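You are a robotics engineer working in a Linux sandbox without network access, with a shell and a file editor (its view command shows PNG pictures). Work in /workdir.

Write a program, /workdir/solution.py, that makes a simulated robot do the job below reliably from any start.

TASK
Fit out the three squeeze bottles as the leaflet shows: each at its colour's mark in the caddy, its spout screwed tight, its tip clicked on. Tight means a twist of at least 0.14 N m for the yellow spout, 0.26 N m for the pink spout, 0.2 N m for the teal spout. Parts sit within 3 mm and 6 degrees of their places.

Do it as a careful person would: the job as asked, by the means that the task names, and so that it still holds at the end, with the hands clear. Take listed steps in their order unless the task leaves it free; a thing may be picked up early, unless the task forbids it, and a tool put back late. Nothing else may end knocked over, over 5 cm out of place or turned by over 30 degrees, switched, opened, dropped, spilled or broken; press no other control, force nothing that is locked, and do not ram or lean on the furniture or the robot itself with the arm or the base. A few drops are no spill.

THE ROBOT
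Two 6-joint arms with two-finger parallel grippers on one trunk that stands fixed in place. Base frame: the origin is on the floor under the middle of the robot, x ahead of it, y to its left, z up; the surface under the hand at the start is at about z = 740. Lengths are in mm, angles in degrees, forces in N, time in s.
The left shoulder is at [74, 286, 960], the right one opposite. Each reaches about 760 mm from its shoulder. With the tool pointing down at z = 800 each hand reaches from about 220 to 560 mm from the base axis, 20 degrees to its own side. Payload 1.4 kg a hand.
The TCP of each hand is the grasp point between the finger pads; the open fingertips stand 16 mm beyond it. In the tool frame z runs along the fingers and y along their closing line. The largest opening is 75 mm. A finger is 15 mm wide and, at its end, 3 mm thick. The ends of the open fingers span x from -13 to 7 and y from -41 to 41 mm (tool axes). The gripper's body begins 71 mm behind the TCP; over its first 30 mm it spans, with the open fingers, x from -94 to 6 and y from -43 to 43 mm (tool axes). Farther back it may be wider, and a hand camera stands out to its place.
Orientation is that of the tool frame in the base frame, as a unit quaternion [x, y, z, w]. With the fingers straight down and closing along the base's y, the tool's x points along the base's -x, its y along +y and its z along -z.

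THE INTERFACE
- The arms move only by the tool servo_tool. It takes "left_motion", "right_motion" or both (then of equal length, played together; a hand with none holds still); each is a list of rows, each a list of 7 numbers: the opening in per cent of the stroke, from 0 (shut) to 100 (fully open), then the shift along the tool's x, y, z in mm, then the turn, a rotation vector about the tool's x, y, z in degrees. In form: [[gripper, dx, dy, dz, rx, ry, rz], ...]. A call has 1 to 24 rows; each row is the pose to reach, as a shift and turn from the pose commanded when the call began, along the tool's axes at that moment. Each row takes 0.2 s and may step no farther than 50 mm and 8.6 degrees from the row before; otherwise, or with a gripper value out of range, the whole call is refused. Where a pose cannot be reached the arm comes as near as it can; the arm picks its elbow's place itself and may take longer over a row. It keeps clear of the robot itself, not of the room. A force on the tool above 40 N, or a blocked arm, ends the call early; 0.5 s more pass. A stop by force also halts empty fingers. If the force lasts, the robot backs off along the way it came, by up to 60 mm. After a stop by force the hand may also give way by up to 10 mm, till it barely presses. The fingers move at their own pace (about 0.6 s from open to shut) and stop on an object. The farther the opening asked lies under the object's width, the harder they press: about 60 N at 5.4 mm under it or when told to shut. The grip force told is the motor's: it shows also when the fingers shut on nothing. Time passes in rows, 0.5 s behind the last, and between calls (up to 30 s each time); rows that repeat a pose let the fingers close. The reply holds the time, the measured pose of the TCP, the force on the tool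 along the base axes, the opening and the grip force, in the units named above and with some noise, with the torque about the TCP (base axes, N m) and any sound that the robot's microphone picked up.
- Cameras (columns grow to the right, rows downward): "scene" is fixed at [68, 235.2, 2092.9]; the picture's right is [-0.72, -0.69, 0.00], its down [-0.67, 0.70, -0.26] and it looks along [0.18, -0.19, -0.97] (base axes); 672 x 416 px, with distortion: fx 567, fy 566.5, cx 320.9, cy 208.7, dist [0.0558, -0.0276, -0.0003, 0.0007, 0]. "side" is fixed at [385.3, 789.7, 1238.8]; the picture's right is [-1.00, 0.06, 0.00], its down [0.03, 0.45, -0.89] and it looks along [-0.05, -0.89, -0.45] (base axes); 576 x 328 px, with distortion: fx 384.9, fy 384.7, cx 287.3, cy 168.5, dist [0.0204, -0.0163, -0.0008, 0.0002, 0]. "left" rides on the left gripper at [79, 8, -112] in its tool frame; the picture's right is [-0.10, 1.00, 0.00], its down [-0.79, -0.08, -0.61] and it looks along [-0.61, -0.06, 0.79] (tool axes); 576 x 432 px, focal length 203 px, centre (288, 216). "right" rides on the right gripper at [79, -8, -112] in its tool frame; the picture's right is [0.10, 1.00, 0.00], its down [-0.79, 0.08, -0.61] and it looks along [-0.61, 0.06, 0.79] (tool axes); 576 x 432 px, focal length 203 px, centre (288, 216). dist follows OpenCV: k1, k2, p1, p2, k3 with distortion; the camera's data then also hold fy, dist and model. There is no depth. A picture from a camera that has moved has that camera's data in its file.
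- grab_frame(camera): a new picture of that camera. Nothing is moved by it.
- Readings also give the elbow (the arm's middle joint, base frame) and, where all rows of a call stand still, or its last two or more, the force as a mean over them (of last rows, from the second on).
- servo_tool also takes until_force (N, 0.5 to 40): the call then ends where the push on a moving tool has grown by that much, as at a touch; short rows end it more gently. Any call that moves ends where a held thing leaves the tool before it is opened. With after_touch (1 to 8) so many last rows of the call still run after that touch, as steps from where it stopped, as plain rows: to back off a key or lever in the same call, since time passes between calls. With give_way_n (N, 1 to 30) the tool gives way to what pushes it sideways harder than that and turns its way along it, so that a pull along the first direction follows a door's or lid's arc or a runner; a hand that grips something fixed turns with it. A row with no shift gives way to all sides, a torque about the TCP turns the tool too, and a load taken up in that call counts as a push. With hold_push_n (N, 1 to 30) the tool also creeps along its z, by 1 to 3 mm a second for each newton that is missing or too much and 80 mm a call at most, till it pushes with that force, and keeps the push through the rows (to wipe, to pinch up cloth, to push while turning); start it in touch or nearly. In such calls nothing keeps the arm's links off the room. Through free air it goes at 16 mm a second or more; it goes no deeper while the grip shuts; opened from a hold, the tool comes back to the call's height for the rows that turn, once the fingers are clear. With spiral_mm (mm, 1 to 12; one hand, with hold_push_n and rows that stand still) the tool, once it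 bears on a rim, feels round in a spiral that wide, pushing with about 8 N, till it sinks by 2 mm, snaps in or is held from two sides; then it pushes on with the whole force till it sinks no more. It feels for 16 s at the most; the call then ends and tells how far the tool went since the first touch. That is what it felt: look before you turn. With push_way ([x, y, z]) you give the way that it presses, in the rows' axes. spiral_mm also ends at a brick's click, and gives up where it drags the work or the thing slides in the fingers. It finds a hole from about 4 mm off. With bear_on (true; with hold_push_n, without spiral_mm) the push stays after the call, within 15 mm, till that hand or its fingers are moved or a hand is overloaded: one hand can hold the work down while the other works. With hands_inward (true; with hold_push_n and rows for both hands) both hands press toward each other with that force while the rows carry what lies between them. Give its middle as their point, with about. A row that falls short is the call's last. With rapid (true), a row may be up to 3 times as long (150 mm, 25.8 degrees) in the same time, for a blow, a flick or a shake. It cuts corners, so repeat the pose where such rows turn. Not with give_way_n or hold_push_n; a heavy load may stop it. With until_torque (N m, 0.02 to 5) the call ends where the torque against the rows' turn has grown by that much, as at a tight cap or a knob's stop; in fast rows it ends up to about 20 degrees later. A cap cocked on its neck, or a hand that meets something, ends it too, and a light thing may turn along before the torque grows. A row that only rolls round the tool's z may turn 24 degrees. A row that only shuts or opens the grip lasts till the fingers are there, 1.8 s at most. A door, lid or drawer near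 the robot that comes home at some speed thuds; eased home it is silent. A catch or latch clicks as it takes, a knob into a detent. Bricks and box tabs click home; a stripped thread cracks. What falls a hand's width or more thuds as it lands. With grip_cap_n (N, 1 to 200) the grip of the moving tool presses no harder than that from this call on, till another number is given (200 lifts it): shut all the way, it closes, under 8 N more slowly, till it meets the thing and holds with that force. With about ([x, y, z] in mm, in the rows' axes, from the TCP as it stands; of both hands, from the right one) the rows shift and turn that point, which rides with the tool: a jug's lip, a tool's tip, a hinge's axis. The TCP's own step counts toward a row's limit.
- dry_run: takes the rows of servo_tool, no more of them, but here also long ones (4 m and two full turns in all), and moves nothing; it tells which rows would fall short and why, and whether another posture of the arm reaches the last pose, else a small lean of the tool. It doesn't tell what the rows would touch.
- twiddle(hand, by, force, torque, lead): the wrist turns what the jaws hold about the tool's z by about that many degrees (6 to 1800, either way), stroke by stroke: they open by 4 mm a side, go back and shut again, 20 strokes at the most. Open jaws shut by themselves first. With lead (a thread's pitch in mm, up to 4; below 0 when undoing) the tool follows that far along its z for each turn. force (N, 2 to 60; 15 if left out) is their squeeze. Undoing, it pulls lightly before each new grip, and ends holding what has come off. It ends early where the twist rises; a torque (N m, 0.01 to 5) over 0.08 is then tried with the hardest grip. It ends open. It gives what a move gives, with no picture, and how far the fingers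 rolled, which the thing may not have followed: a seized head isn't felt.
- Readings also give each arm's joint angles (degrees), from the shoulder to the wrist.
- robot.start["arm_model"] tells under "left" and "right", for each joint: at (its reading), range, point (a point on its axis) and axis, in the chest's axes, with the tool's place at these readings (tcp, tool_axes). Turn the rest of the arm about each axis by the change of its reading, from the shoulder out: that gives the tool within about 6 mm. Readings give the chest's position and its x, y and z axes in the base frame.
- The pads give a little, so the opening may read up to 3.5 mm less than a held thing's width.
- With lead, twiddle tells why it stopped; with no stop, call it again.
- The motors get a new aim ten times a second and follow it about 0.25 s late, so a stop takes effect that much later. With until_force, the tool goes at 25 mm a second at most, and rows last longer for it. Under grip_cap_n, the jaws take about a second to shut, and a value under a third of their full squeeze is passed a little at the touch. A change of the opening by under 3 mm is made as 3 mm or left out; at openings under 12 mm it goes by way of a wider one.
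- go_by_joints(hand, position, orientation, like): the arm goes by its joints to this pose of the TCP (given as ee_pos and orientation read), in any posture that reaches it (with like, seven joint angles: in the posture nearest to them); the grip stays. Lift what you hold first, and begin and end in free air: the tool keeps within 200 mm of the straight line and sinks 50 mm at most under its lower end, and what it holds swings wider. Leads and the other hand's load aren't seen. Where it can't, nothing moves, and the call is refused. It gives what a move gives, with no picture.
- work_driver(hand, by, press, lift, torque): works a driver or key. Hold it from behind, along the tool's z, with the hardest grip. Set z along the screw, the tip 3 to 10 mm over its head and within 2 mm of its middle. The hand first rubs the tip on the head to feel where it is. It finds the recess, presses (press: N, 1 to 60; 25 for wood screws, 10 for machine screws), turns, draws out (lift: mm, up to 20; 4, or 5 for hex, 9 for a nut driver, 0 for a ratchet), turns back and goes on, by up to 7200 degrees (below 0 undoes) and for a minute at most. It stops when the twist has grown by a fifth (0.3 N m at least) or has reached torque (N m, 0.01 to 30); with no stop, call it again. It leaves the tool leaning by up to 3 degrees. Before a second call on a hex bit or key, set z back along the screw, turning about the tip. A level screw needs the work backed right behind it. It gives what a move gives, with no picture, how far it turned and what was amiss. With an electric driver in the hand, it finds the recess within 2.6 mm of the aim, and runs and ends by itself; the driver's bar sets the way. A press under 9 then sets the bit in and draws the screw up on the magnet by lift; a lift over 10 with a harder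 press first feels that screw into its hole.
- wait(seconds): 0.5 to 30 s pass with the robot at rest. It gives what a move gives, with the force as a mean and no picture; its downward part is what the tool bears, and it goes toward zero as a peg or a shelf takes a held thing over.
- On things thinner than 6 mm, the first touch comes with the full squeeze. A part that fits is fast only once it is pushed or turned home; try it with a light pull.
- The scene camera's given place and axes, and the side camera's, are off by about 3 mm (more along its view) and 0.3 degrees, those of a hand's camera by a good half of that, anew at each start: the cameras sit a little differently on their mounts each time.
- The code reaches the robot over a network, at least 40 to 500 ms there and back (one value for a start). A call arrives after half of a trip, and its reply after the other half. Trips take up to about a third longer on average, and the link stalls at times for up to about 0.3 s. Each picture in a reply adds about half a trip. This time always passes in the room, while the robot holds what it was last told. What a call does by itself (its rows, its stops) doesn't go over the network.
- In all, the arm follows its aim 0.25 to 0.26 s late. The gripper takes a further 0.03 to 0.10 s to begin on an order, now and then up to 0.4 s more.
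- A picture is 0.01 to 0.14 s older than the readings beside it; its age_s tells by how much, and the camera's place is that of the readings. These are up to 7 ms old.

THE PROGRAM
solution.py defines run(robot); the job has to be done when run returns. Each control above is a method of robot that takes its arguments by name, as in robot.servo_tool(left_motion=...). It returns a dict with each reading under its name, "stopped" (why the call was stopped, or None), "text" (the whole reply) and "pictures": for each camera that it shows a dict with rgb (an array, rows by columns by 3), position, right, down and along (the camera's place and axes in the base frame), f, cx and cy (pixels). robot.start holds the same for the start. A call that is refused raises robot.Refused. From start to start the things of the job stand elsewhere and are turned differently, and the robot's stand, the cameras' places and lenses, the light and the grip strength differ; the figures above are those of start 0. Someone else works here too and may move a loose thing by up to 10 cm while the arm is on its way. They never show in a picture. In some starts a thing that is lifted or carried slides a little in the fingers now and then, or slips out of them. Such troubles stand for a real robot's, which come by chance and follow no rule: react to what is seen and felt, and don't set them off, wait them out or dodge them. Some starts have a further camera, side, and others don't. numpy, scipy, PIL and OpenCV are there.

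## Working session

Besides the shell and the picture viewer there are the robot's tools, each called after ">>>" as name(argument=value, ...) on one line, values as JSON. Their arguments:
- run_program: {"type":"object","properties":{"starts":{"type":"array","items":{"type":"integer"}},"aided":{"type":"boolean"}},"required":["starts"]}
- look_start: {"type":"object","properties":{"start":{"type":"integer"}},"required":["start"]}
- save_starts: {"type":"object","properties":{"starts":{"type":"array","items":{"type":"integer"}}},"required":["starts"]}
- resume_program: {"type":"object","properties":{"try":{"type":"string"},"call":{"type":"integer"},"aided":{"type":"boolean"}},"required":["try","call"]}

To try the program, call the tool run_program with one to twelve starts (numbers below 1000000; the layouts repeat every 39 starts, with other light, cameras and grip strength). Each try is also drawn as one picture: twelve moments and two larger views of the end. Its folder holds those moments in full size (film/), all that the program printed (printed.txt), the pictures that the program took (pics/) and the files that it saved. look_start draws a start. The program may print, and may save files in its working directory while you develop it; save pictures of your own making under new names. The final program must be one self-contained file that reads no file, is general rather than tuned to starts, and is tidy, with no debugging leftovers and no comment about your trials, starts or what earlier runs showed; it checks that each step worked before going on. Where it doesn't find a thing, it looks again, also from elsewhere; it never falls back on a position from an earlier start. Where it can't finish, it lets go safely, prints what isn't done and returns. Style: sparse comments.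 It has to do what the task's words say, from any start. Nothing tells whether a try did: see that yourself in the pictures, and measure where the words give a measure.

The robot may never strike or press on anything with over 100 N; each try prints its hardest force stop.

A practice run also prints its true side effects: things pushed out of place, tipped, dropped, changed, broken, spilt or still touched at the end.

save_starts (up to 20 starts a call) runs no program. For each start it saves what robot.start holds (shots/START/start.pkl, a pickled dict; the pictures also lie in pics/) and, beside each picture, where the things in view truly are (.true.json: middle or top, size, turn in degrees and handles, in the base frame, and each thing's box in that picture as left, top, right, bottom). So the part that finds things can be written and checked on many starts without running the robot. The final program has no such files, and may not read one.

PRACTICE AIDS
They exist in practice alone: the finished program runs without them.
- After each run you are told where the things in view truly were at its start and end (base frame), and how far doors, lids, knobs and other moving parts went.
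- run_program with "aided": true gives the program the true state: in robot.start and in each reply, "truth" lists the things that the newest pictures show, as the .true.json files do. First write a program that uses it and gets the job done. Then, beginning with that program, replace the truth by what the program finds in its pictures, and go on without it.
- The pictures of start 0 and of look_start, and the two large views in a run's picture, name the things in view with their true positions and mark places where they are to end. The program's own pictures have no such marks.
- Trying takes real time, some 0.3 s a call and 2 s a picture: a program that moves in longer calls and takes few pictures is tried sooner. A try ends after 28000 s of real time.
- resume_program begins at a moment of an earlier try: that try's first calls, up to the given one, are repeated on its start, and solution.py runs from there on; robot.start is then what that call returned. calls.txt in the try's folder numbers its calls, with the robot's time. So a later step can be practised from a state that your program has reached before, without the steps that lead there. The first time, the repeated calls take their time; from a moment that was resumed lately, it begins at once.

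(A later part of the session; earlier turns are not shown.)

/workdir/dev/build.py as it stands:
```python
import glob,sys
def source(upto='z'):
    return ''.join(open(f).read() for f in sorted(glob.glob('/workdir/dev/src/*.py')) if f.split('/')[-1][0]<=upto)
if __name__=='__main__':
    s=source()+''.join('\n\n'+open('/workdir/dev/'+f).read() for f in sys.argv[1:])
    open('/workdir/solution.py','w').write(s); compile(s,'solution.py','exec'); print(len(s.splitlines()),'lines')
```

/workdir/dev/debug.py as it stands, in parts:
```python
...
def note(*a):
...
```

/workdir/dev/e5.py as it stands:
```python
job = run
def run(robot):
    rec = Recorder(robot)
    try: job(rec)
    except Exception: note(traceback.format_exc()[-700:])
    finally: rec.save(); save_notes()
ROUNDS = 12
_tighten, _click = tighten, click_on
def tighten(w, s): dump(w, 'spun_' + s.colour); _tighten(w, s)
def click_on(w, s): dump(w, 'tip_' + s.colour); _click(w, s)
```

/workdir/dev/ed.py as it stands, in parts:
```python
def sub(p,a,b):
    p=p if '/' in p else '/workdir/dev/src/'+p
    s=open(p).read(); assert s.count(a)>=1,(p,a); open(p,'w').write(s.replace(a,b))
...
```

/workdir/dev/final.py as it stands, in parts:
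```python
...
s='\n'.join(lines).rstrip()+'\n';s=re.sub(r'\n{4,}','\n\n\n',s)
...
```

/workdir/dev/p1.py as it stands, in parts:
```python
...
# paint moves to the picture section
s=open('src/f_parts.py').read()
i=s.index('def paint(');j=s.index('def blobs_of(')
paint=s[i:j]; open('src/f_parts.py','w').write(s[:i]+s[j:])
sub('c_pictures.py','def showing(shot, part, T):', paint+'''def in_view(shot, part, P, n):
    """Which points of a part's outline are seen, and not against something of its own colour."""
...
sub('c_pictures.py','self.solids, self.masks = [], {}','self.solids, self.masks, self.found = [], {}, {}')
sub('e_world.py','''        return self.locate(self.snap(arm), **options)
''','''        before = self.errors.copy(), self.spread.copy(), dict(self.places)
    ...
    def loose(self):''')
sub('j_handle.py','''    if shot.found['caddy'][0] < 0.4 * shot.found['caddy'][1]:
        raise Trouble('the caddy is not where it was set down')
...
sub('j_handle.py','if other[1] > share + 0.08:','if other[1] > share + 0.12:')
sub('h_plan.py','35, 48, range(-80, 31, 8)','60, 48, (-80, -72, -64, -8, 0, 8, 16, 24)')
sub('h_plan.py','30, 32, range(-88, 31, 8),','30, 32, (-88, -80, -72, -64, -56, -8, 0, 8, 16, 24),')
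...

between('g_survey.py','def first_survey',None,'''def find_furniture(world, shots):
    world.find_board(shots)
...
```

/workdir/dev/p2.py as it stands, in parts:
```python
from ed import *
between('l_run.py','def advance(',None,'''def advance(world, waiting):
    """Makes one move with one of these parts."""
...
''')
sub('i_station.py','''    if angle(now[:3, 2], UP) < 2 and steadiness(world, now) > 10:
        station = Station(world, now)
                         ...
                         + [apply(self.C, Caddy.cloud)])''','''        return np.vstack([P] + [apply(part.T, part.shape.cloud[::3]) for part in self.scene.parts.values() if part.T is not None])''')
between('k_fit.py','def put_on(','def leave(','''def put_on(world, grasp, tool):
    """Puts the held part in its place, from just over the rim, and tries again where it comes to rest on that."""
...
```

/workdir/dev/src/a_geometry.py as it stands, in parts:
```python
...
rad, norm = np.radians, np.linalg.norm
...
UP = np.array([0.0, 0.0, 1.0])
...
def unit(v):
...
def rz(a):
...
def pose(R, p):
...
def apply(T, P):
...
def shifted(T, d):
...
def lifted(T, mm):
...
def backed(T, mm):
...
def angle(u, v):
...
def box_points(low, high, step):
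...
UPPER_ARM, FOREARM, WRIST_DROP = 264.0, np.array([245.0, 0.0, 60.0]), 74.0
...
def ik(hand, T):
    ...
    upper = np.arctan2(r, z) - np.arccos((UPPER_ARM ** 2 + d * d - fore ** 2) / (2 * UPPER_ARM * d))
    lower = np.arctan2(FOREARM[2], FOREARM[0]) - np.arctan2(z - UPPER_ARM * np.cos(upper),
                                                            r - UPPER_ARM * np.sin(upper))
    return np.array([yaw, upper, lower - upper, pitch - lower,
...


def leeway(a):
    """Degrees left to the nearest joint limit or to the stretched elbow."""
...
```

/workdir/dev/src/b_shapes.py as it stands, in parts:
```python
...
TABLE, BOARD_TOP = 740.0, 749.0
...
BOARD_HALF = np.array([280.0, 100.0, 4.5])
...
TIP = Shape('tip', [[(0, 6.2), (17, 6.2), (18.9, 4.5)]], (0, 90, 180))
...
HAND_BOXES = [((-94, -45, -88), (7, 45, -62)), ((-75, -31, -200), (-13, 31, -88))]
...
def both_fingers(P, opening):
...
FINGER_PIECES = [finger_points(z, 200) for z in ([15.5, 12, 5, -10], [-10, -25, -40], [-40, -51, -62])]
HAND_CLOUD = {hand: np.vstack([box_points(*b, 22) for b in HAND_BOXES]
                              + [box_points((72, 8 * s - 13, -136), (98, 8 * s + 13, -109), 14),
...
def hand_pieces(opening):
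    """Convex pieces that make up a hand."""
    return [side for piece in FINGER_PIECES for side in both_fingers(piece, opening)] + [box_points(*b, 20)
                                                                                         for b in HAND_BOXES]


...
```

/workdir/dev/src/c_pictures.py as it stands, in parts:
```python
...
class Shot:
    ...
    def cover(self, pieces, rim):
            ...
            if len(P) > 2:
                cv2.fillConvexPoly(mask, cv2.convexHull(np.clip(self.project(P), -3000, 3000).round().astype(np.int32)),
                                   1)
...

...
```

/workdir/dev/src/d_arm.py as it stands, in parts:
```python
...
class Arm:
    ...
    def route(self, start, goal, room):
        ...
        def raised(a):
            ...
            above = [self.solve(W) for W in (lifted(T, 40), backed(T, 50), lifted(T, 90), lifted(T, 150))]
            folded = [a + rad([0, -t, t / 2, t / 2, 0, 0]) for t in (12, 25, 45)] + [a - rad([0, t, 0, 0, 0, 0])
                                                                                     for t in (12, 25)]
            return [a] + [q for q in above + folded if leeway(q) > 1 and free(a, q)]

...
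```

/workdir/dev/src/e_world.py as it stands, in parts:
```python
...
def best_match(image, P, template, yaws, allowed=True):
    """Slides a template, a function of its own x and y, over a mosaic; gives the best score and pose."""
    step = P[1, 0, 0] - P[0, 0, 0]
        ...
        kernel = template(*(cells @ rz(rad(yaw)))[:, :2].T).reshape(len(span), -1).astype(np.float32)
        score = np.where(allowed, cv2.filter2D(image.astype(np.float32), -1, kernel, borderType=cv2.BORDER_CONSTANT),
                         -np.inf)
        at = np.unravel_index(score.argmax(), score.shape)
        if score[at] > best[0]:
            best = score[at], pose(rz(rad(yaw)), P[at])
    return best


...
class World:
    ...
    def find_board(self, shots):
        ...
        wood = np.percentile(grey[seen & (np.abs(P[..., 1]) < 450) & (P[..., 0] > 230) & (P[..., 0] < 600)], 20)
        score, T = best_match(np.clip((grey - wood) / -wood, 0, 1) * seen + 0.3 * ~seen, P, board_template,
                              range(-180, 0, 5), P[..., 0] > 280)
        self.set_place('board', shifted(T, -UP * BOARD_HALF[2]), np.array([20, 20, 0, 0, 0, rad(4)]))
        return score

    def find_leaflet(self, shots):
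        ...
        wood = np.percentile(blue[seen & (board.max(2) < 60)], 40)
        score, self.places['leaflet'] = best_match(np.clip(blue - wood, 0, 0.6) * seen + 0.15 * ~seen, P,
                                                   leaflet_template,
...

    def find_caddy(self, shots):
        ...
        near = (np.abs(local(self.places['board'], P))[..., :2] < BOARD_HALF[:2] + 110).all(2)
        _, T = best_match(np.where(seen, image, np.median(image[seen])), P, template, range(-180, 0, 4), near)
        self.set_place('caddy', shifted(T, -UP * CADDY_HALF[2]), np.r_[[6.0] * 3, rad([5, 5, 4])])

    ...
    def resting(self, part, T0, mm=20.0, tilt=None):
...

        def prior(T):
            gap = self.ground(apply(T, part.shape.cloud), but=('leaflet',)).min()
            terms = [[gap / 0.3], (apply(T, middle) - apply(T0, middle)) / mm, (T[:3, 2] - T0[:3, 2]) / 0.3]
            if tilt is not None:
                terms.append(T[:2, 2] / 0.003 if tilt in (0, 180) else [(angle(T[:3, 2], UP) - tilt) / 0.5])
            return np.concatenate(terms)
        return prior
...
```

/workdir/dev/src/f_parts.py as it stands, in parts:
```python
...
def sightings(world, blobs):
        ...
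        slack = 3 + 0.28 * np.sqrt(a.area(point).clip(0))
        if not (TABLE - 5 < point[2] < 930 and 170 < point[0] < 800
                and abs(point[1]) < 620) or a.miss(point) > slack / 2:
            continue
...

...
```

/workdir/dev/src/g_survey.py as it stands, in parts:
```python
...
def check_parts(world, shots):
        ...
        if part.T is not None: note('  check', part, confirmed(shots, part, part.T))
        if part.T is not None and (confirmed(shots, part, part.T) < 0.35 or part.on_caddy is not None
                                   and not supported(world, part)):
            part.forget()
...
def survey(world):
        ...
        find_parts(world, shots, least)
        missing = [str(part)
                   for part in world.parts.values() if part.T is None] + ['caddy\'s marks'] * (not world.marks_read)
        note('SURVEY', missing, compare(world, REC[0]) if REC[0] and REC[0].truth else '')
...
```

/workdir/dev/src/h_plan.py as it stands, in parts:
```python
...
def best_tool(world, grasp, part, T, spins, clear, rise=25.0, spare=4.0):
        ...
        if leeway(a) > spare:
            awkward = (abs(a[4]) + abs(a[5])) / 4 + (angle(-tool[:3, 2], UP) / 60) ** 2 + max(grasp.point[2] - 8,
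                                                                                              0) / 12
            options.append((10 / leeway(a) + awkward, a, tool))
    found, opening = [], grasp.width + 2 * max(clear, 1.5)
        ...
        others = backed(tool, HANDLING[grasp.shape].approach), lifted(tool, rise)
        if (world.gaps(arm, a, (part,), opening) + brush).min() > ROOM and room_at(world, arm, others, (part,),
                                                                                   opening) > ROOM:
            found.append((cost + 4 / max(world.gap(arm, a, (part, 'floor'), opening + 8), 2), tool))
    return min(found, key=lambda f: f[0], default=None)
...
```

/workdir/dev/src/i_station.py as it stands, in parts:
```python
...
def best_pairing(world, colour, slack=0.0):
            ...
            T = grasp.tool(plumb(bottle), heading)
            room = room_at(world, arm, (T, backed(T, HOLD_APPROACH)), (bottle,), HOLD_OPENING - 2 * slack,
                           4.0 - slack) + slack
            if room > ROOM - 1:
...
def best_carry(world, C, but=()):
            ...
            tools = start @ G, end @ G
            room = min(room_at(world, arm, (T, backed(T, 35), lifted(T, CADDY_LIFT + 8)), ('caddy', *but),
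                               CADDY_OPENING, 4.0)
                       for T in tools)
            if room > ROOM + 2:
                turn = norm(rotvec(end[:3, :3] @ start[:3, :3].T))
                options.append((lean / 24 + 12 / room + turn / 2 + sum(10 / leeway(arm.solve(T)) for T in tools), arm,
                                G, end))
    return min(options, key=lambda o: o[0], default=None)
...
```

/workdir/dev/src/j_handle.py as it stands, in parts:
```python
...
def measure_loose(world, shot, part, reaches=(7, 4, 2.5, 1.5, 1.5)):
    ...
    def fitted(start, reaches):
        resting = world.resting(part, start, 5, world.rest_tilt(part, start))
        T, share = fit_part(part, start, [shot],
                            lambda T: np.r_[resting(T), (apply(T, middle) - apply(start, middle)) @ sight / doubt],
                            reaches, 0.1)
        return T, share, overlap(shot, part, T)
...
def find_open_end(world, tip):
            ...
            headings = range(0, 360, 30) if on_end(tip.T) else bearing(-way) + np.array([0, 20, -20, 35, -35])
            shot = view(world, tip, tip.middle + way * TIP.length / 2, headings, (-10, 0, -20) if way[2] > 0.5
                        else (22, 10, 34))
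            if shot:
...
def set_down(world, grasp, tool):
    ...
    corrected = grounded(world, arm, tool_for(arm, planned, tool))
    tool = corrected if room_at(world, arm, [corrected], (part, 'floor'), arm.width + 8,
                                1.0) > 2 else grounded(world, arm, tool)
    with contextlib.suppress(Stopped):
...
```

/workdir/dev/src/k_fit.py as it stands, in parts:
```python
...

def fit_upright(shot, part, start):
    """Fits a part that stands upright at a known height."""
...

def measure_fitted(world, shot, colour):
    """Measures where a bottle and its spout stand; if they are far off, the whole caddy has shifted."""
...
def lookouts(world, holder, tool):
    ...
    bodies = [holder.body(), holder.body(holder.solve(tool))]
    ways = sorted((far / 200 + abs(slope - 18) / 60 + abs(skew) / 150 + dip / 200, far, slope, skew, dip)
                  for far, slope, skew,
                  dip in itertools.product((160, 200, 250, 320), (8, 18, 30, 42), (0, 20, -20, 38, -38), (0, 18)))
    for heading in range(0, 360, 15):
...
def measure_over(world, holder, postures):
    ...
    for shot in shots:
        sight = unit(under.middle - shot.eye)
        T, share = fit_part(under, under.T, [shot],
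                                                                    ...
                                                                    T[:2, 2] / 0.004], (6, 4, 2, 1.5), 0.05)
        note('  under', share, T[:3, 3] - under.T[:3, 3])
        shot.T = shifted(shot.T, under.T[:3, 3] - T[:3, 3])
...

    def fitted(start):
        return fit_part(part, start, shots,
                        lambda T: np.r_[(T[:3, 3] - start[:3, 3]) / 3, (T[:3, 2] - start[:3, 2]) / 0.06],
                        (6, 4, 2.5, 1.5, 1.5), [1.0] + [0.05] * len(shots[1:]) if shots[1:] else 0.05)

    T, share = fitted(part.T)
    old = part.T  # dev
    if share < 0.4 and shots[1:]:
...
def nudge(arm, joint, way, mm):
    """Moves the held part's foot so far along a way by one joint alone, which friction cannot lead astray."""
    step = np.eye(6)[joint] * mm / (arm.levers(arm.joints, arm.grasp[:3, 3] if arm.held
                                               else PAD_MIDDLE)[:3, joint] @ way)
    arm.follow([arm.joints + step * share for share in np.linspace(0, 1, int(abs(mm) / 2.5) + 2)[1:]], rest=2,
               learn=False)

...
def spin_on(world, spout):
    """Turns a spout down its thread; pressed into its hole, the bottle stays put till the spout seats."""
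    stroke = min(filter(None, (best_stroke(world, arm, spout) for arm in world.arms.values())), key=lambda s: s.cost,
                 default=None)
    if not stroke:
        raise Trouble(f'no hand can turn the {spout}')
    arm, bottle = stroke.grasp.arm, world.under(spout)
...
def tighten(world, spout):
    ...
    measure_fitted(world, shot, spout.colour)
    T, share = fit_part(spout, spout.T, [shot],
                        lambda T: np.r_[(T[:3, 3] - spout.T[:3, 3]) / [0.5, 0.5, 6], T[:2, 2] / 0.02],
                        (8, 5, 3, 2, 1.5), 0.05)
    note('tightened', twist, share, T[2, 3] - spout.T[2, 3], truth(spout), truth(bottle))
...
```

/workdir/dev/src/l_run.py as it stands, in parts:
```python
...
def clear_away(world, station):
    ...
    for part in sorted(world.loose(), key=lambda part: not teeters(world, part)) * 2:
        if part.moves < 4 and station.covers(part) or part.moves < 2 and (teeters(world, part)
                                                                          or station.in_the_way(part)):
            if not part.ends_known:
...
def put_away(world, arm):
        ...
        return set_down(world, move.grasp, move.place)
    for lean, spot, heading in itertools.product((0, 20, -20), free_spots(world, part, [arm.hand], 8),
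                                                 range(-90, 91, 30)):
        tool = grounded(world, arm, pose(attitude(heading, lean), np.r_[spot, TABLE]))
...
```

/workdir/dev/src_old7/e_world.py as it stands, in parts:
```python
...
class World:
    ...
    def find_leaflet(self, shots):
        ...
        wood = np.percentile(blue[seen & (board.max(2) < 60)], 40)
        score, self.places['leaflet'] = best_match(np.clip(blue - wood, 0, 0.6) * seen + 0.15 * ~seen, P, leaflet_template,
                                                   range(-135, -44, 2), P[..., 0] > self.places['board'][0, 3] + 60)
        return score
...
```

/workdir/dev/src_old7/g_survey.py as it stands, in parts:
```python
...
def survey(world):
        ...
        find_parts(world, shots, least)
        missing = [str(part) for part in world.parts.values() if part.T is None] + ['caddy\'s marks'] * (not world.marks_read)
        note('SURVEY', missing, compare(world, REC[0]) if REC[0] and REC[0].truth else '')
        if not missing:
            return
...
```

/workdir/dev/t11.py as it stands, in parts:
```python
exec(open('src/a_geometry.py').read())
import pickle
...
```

```bash
cd /workdir/dev && cat > p3.py <<'EOF'
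from ed import *
def rep(f,a,b,new):
    """from the line holding a through the line holding b"""
    p='/workdir/dev/src/'+f;s=open(p).read();i=s.rindex('\n',0,s.index(a))+1;j=s.index('\n',s.index(b,i))+1
    open(p,'w').write(s[:i]+new+s[j:])
rep('a_geometry.py',"lower = np.arctan2(FOREARM","r - UPPER_ARM","""    r, z = r - UPPER_ARM * np.sin(upper), z - UPPER_ARM * np.cos(upper)
    lower = np.arctan2(FOREARM[2], FOREARM[0]) - np.arctan2(z, r)
""")
rep('b_shapes.py',"return [side for piece in FINGER_PIECES","for b in HAND_BOXES]","""    fingers = [side for piece in FINGER_PIECES for side in both_fingers(piece, opening)]
    return fingers + [box_points(*b, 20) for b in HAND_BOXES]
""")
rep('c_pictures.py',"cv2.fillConvexPoly(mask, cv2.convexHull(np.clip(self.project","  1)","""                uv = np.clip(self.project(P), -3000, 3000).round().astype(np.int32)
                cv2.fillConvexPoly(mask, cv2.convexHull(uv), 1)
""")
rep('d_arm.py',"folded = [a + rad","for t in (12, 25)]","""            folded = [a + rad([0, -t, t / 2, t / 2, 0, 0]) for t in (12, 25, 45)]
            folded += [a - rad([0, t, 0, 0, 0, 0]) for t in (12, 25)]
""")
rep('e_world.py',"score = np.where(allowed","-np.inf)","""        score = cv2.filter2D(image.astype(np.float32), -1, kernel, borderType=cv2.BORDER_CONSTANT)
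        score = np.where(allowed, score, -np.inf)
""")
rep('e_world.py',"score, self.places['leaflet'] = best_match","return score","""        _, self.places['leaflet'] = best_match(np.clip(blue - wood, 0, 0.6) * seen + 0.15 * ~seen, P, leaflet_template,
                                               range(-135, -44, 2), P[..., 0] > self.places['board'][0, 3] + 60)
""")
rep('e_world.py',"score, T = best_match(np.clip((grey","return score","""        _, T = best_match(np.clip((grey - wood) / -wood, 0, 1) * seen + 0.3 * ~seen, P, board_template,
                          range(-180, 0, 5), P[..., 0] > 280)
        self.set_place('board', shifted(T, -UP * BOARD_HALF[2]), np.array([20, 20, 0, 0, 0, rad(4)]))
""")
sub('e_world.py',"_, self.places['leaflet'] = best_match(np.clip(blue - wood, 0, 0.6) * seen + 0.15 * ~seen, P, leaflet_template,\n                                               range","self.places['leaflet'] = best_match(np.clip(blue - wood, 0, 0.6) * seen + 0.15 * ~seen, P, leaflet_template,\n                                            range")
sub('e_world.py',"_, T = best_match(np.clip((grey - wood) / -wood, 0, 1) * seen + 0.3 * ~seen, P, board_template,\n                          range","T = best_match(np.clip((grey - wood) / -wood, 0, 1) * seen + 0.3 * ~seen, P, board_template,\n                       range")
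sub('e_world.py',"_, T = best_match(np.where(seen","T = best_match(np.where(seen")
sub('e_world.py',"gives the best score and pose.","gives the pose that matches best.")
sub('e_world.py',"            best = score[at], pose(rz(rad(yaw)), P[at])\n    return best\n","            best = score[at], pose(rz(rad(yaw)), P[at])\n    return best[1]\n")
rep('f_parts.py',"if not (TABLE - 5 < point[2]","slack / 2:","""        on_table = TABLE - 5 < point[2] < 930 and 170 < point[0] < 800 and abs(point[1]) < 620
        if not on_table or a.miss(point) > slack / 2:
""")
rep('g_survey.py',"if part.T is not None and (confirmed","and not supported(world, part)):","""        baseless = part.on_caddy is not None and not supported(world, part)
        if part.T is not None and (baseless or confirmed(shots, part, part.T) < 0.35):
""")
rep('g_survey.py',"missing = [str(part)","marks_read)","""        missing = [str(part) for part in world.parts.values() if part.T is None]
        missing += [] if world.marks_read else ['the marks on the caddy']
""")
rep('h_plan.py',"awkward = (abs(a[4])","0) / 12","""            awkward = (abs(a[4]) + abs(a[5])) / 4 + (angle(-tool[:3, 2], UP) / 60) ** 2
            awkward += max(grasp.point[2] - 8, 0) / 12
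""")
rep('h_plan.py',"if (world.gaps(arm, a, (part,), opening) + brush)","opening) > ROOM:\n" [:-1],"""        fits = (world.gaps(arm, a, (part,), opening) + brush).min() > ROOM
        if fits and room_at(world, arm, others, (part,), opening) > ROOM:
""")
rep('i_station.py',"room = room_at(world, arm, (T, backed(T, HOLD_APPROACH))","4.0 - slack) + slack","""            tools = T, backed(T, HOLD_APPROACH)
            room = room_at(world, arm, tools, (bottle,), HOLD_OPENING - 2 * slack, 4.0 - slack) + slack
""")
rep('i_station.py',"room = min(room_at(world, arm, (T, backed(T, 35)","for T in tools)","""            ways = [(T, backed(T, 35), lifted(T, CADDY_LIFT + 8)) for T in tools]
            room = min(room_at(world, arm, way, ('caddy', *but), CADDY_OPENING, 4.0) for way in ways)
""")
rep('i_station.py',"options.append((lean / 24","G, end))","""                cost = lean / 24 + 12 / room + turn / 2 + sum(10 / leeway(arm.solve(T)) for T in tools)
                options.append((cost, arm, G, end))
""")
rep('j_handle.py',"        T, share = fit_part(part, start, [shot],\n"[:-1],"reaches, 0.1)","""
        def prior(T):
            return np.r_[resting(T), (apply(T, middle) - apply(start, middle)) @ sight / doubt]

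        T, share = fit_part(part, start, [shot], prior, reaches, 0.1)
""")
rep('j_handle.py',"shot = view(world, tip, tip.middle + way","(22, 10, 34))","""            leans = (-10, 0, -20) if way[2] > 0.5 else (22, 10, 34)
            shot = view(world, tip, tip.middle + way * TIP.length / 2, headings, leans)
""")
rep('j_handle.py',"tool = corrected if room_at","else grounded(world, arm, tool)","""    free = room_at(world, arm, [corrected], (part, 'floor'), arm.width + 8, 1.0) > 2
    tool = corrected if free else grounded(world, arm, tool)
""")
rep('k_fit.py',"    ways = sorted((far / 200","(0, 18)))","""    ways = itertools.product((160, 200, 250, 320), (8, 18, 30, 42), (0, 20, -20, 38, -38), (0, 18))
    ways = sorted((far / 200 + abs(slope - 18) / 60 + abs(skew) / 150 + dip / 200, far, slope, skew, dip)
                  for far, slope, skew, dip in ways)
""")
rep('k_fit.py',"        sight = unit(under.middle - shot.eye)","0.05)","""        firmness = np.c_[np.eye(3) / 3, unit(under.middle - shot.eye) / 0.3]
        T, _ = fit_part(under, under.T, [shot], upright_near(under.T, firmness), (6, 4, 2, 1.5), 0.05)
""")
sub('k_fit.py',"note('  under', share,","note('  under', _,")
between('k_fit.py','def fit_upright','def measure_fitted','''def upright_near(start, firmness, tilt=0.004):
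    """What is expected of a part that stands upright near start; firmness weighs its shift from there."""
    return lambda T: np.r_[(T[:3, 3] - start[:3, 3]) @ firmness, T[:2, 2] / tilt]


def fit_upright(shot, part, start):
    """Fits a part that stands upright at a known height."""
    return fit_part(part, start, [shot], upright_near(start, np.diag([0.5, 0.5, 10])), (5, 3, 2, 1.5), 0.1)


''')
rep('k_fit.py',"    T, share = fit_part(spout, spout.T, [shot],","(8, 5, 3, 2, 1.5), 0.05)","""    T, share = fit_part(spout, spout.T, [shot], upright_near(spout.T, np.diag([2, 2, 1 / 6]), 0.02),
                        (8, 5, 3, 2, 1.5), 0.05)
""")
rep('k_fit.py',"    def fitted(start):","0.05)\n"[:-1],"""    def fitted(start):
        def prior(T):
            return np.r_[(T[:3, 3] - start[:3, 3]) / 3, (T[:3, 2] - start[:3, 2]) / 0.06]

        doubts = [1.0] + [0.05] * len(shots[1:]) if shots[1:] else 0.05
        return fit_part(part, start, shots, prior, (6, 4, 2.5, 1.5, 1.5), doubts)
""")
rep('k_fit.py',"    step = np.eye(6)[joint]","learn=False)","""    point = arm.grasp[:3, 3] if arm.held else PAD_MIDDLE
    step = np.eye(6)[joint] * mm / (arm.levers(arm.joints, point)[:3, joint] @ way)
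    shares = np.linspace(0, 1, int(abs(mm) / 2.5) + 2)[1:]
    arm.follow([arm.joints + step * share for share in shares], rest=2, learn=False)
""")
rep('k_fit.py',"    stroke = min(filter(None, (best_stroke","raise Trouble(f'no hand can turn","""    strokes = by_cost(best_stroke(world, arm, spout) for arm in world.arms.values())
    if not strokes:
        raise Trouble(f'no hand can turn the {spout}')
    stroke = strokes[0]
""")
rep('l_run.py',"        if part.moves < 4 and station.covers(part) or","in_the_way(part)):","""        if (part.moves < 4 and station.covers(part)
                or part.moves < 2 and (teeters(world, part) or station.in_the_way(part))):
""")
rep('l_run.py',"    for lean, spot, heading in itertools.product","range(-90, 91, 30)):","""    spots = free_spots(world, part, [arm.hand], 8)
    for lean, spot, heading in itertools.product((0, 20, -20), spots, range(-90, 91, 30)):
""")
EOF
cp -r src /tmp/src_pre; python p3.py; python final.py /tmp/f.py; diff -r /tmp/src_pre src | grep "^<" | cut -c1-130 | wc -l; grep -n "def measure_over" -A42 src/k_fit.py | cut -c1-140;  sed -n '/^BOTTLE = /,/^TIP = /p' src/b_shapes.py
```

```text
undefined set()
unused set()
unread attributes set()
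2756 lines; over 120/130/140: 0 0 0
69
69:def measure_over(world, holder, postures):
70-    """Measures the held part against the one under it, in pictures of both hands."""
71-    part, arm = holder.held, world.other(holder)
72-    under, shots = world.under(part), [world.look(holder)]
73-    measure_held(shots[0])
74-    if part.shape is BOTTLE:
75-        return
76-    for a in sorted(postures, key=lambda a: norm(a - arm.joints)):
77-        arm.opening = 75.0
78-        if np.abs(a - arm.joints).max() < rad(5) or arm.travel(a):
79-            shots.append(world.look(arm))
80-    for shot in shots:
81-        firmness = np.c_[np.eye(3) / 3, unit(under.middle - shot.eye) / 0.3]
82-        T, _ = fit_part(under, under.T, [shot], upright_near(under.T, firmness), (6, 4, 2, 1.5), 0.05)
83-        note('  under', _, T[:3, 3] - under.T[:3, 3])
84-        shot.T = shifted(shot.T, under.T[:3, 3] - T[:3, 3])
85-        world.note_solids(shot)
86-
87-    def fitted(start):
88-        def prior(T):
89-            return np.r_[(T[:3, 3] - start[:3, 3]) / 3, (T[:3, 2] - start[:3, 2]) / 0.06]
90-
91-        doubts = [1.0] + [0.05] * len(shots[1:]) if shots[1:] else 0.05
92-        return fit_part(part, start, shots, prior, (6, 4, 2.5, 1.5, 1.5), doubts)
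93-
94-    T, share = fitted(part.T)
95-    old = part.T  # dev
96-    if share < 0.4 and shots[1:]:
97-        depths = [shifted(part.T, mm * unit(part.middle - shots[0].eye)) for mm in range(-21, 22, 3)]
98-        other = fitted(max(depths, key=lambda T: sum(overlap(shot, part, T) for shot in shots[1:])))
99-        note('  depth', share, other[1], other[0][:3, 3] - T[:3, 3])
100-        if other[1] > share + 0.05:
101-            T, share = other
102-    note('  over', share, T[:3, 3] - old[:3, 3], angle(T[:3, 2], old[:3, 2]), 'tilt', angle(T[:3, 2], UP), T[:3, 3] - under.T[:3, 3], tr
103-    if share > 0.2:
104-        holder.grasp, part.T = inv(holder.tool()) @ T, T
105-    world.last_shots = [s.T for s in shots]  # dev
106-
107-
108-def at_rim(arm, tool, seat, slant, out, depth):
109-    """The tool's pose with the held part slanted toward the arm's side, so far out and with its low edge so deep.
110-
111-    At the end of the arm's reach the part also leans along the arm, by as little as will do."""
BOTTLE = Shape('bottle', [[(0, 19.5), (2, 21.4), (78, 21.4), (83, 19.8), (88, 16), (90.5, 13)],
                          [(90.5, 12.6), (103, 12.6), (105, 13.1)]], (0, 90, 180),
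               coloured=[[(LABEL[0], 21.4), (LABEL[1], 21.4)]])
SPOUT = Shape('spout', [[(0, 15.8), (15, 15.9), (15.9, 15.3)], [(15.9, 6.7), (30, 5.8)],
                        [(30, 2.8), (37, 2.8), (42, 1.5)]], (0, 90, 118))
TIP = Shape('tip', [[(0, 6.2), (17, 6.2), (18.9, 4.5)]], (0, 90, 180))
```

```bash
cd /workdir/dev && diff -r /tmp/src_pre src | grep "^<" | sed 's/^< *//' | cut -c1-60 | paste -sd'|' | cut -c1-4200; python t75.py src ../runs/032_start108; (python fake.py 5 3 30 2>&1 | tail -4 | cut -c1-200)
```

```text
lower = np.arctan2(FOREARM[2], FOREARM[0]) - np.arctan2(z - |r - UPPER_ARM * np.sin(upper))|return [side for piece in FINGER_PIECES for side in both_fin|for b in HAND_BOXES]|cv2.fillConvexPoly(mask, cv2.convexHull(np.clip(self.project|1)|folded = [a + rad([0, -t, t / 2, t / 2, 0, 0]) for t in (12,|for t in (12, 25)]|"""Slides a template, a function of its own x and y, over a |score = np.where(allowed, cv2.filter2D(image.astype(np.float|-np.inf)|return best|score, T = best_match(np.clip((grey - wood) / -wood, 0, 1) *|range(-180, 0, 5), P[..., 0] > 280)|return score|score, self.places['leaflet'] = best_match(np.clip(blue - wo|leaflet_template,|range(-135, -44, 2), P[..., 0] > self.places['board'][0, 3] |return score|_, T = best_match(np.where(seen, image, np.median(image[seen|if not (TABLE - 5 < point[2] < 930 and 170 < point[0] < 800|and abs(point[1]) < 620) or a.miss(point) > slack / 2:|if part.T is not None and (confirmed(shots, part, part.T) < |and not supported(world, part)):|missing = [str(part)|for part in world.parts.values() if part.T is None] + ['cadd|awkward = (abs(a[4]) + abs(a[5])) / 4 + (angle(-tool[:3, 2],|0) / 12|if (world.gaps(arm, a, (part,), opening) + brush).min() > RO|opening) > ROOM:|room = room_at(world, arm, (T, backed(T, HOLD_APPROACH)),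 (b|4.0 - slack) + slack|room = min(room_at(world, arm, (T, backed(T, 35), lifted(T, |CADDY_OPENING, 4.0)|for T in tools)|options.append((lean / 24 + 12 / room + turn / 2 + sum(10 / |G, end))|T, share = fit_part(part, start, [shot],|lambda T: np.r_[resting(T), (apply(T, middle) - apply(start,|reaches, 0.1)|shot = view(world, tip, tip.middle + way * TIP.length / 2, h|else (22, 10, 34))|tool = corrected if room_at(world, arm, [corrected], (part, |1.0) > 2 else grounded(world, arm, tool)|return fit_part(part, start, [shot], lambda T: np.r_[(T[:3, |(5, 3, 2, 1.5), 0.1)|for far, slope, skew,|dip in itertools.product((160, 200, 250, 320), (8, 18, 30, 4|sight = unit(under.middle - shot.eye)|T, share = fit_part(under, under.T, [shot],|lambda T: np.r_[(T[:3, 3] - under.T[:3, 3]) @ np.c_[np.eye(3|T[:2, 2] / 0.004], (6, 4, 2, 1.5), 0.05)|note('  under', share, T[:3, 3] - under.T[:3, 3])|return fit_part(part, start, shots,|lambda T: np.r_[(T[:3, 3] - start[:3, 3]) / 3, (T[:3, 2] - s|(6, 4, 2.5, 1.5, 1.5), [1.0] + [0.05] * len(shots[1:]) if sh|step = np.eye(6)[joint] * mm / (arm.levers(arm.joints, arm.g|else PAD_MIDDLE)[:3, joint] @ way)|arm.follow([arm.joints + step * share for share in np.linspa|learn=False)|stroke = min(filter(None, (best_stroke(world, arm, spout) fo|default=None)|if not stroke:|T, share = fit_part(spout, spout.T, [shot],|lambda T: np.r_[(T[:3, 3] - spout.T[:3, 3]) / [0.5, 0.5, 6],|if part.moves < 4 and station.covers(part) or part.moves < 2|or station.in_the_way(part)):|for lean, spot, heading in itertools.product((0, 20, -20), f|range(-90, 91, 30)):
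032_start108 1/0 1/0 1/0 1/0 1/0 1/0 1/9 1/0 2/1
  File "<string>", line 1545, in find_caddy
  File "<string>", line 1533, in fit_caddy
  File "<string>", line 1137, in locate
AttributeError: 'NoneType' object has no attribute 'arm'
```

```bash
cd /workdir/dev && grep -n "^def \|^[a-zA-Z_.]* *=\|^if __" fake.py | cut -c1-140 | head -30
```

```text
3:def scene(k,seed):
23:def follow(s,path,rest=3,learn=True,press=0):
30:def grip(s,opening,**k):
37:Arm.joints=property(lambda s:getattr(s,'a',None) if hasattr(s,'a') else ik(s.hand,s.read()));Arm.width=property(lambda s:getattr(s,'w',75
38:def look(w,arm,**k):
40:World.look=look
41:measure_loose=measure_held=measure_fitted=lambda *a,**k:None
42:showing=lambda *a:(1,1)
43:World.snap=lambda *a:None
44:def measure_over(w,holder,postures):
49:judge_ends=lambda *a:None
50:fit_part=lambda p,T,*a:(T,1.)
51:holds_fast=lambda *a:True
52:confirmed=lambda *a:1.
53:twist_felt=lambda w:1.
54:force=lambda a:np.zeros(3)
55:stage_mark=lambda *a:None
56:def job(w):
58:if __name__=='__main__':
```

```bash
cd /workdir/dev && sed -i 's/^stage_mark=lambda/survey=stage_mark=lambda/' fake.py && (python fake.py 5 3 30 2>&1 | tail -4 | cut -c1-200) && python build.py debug.py e5.py
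```

```text
3 ok cpu 24 rows 5429 pics 161 (array([450,  25, 767]), 30, np.float64(4.5)) yt tt pb pbL-40 ybL-10 tbL20 psR-64 ysR-64 ts tsL-64 ptL-72 ytR-56 ttL-64 []
30 ok cpu 27 rows 5719 pics 165 (array([439,  -9, 767]), -22, np.float64(5.0)) tt pt pbL-40 ybL0 tbR20 psR-64 ys ysL-64 ts tsR24 ptR-56 yt ytL-56 ttL-56 []
2930 lines
```

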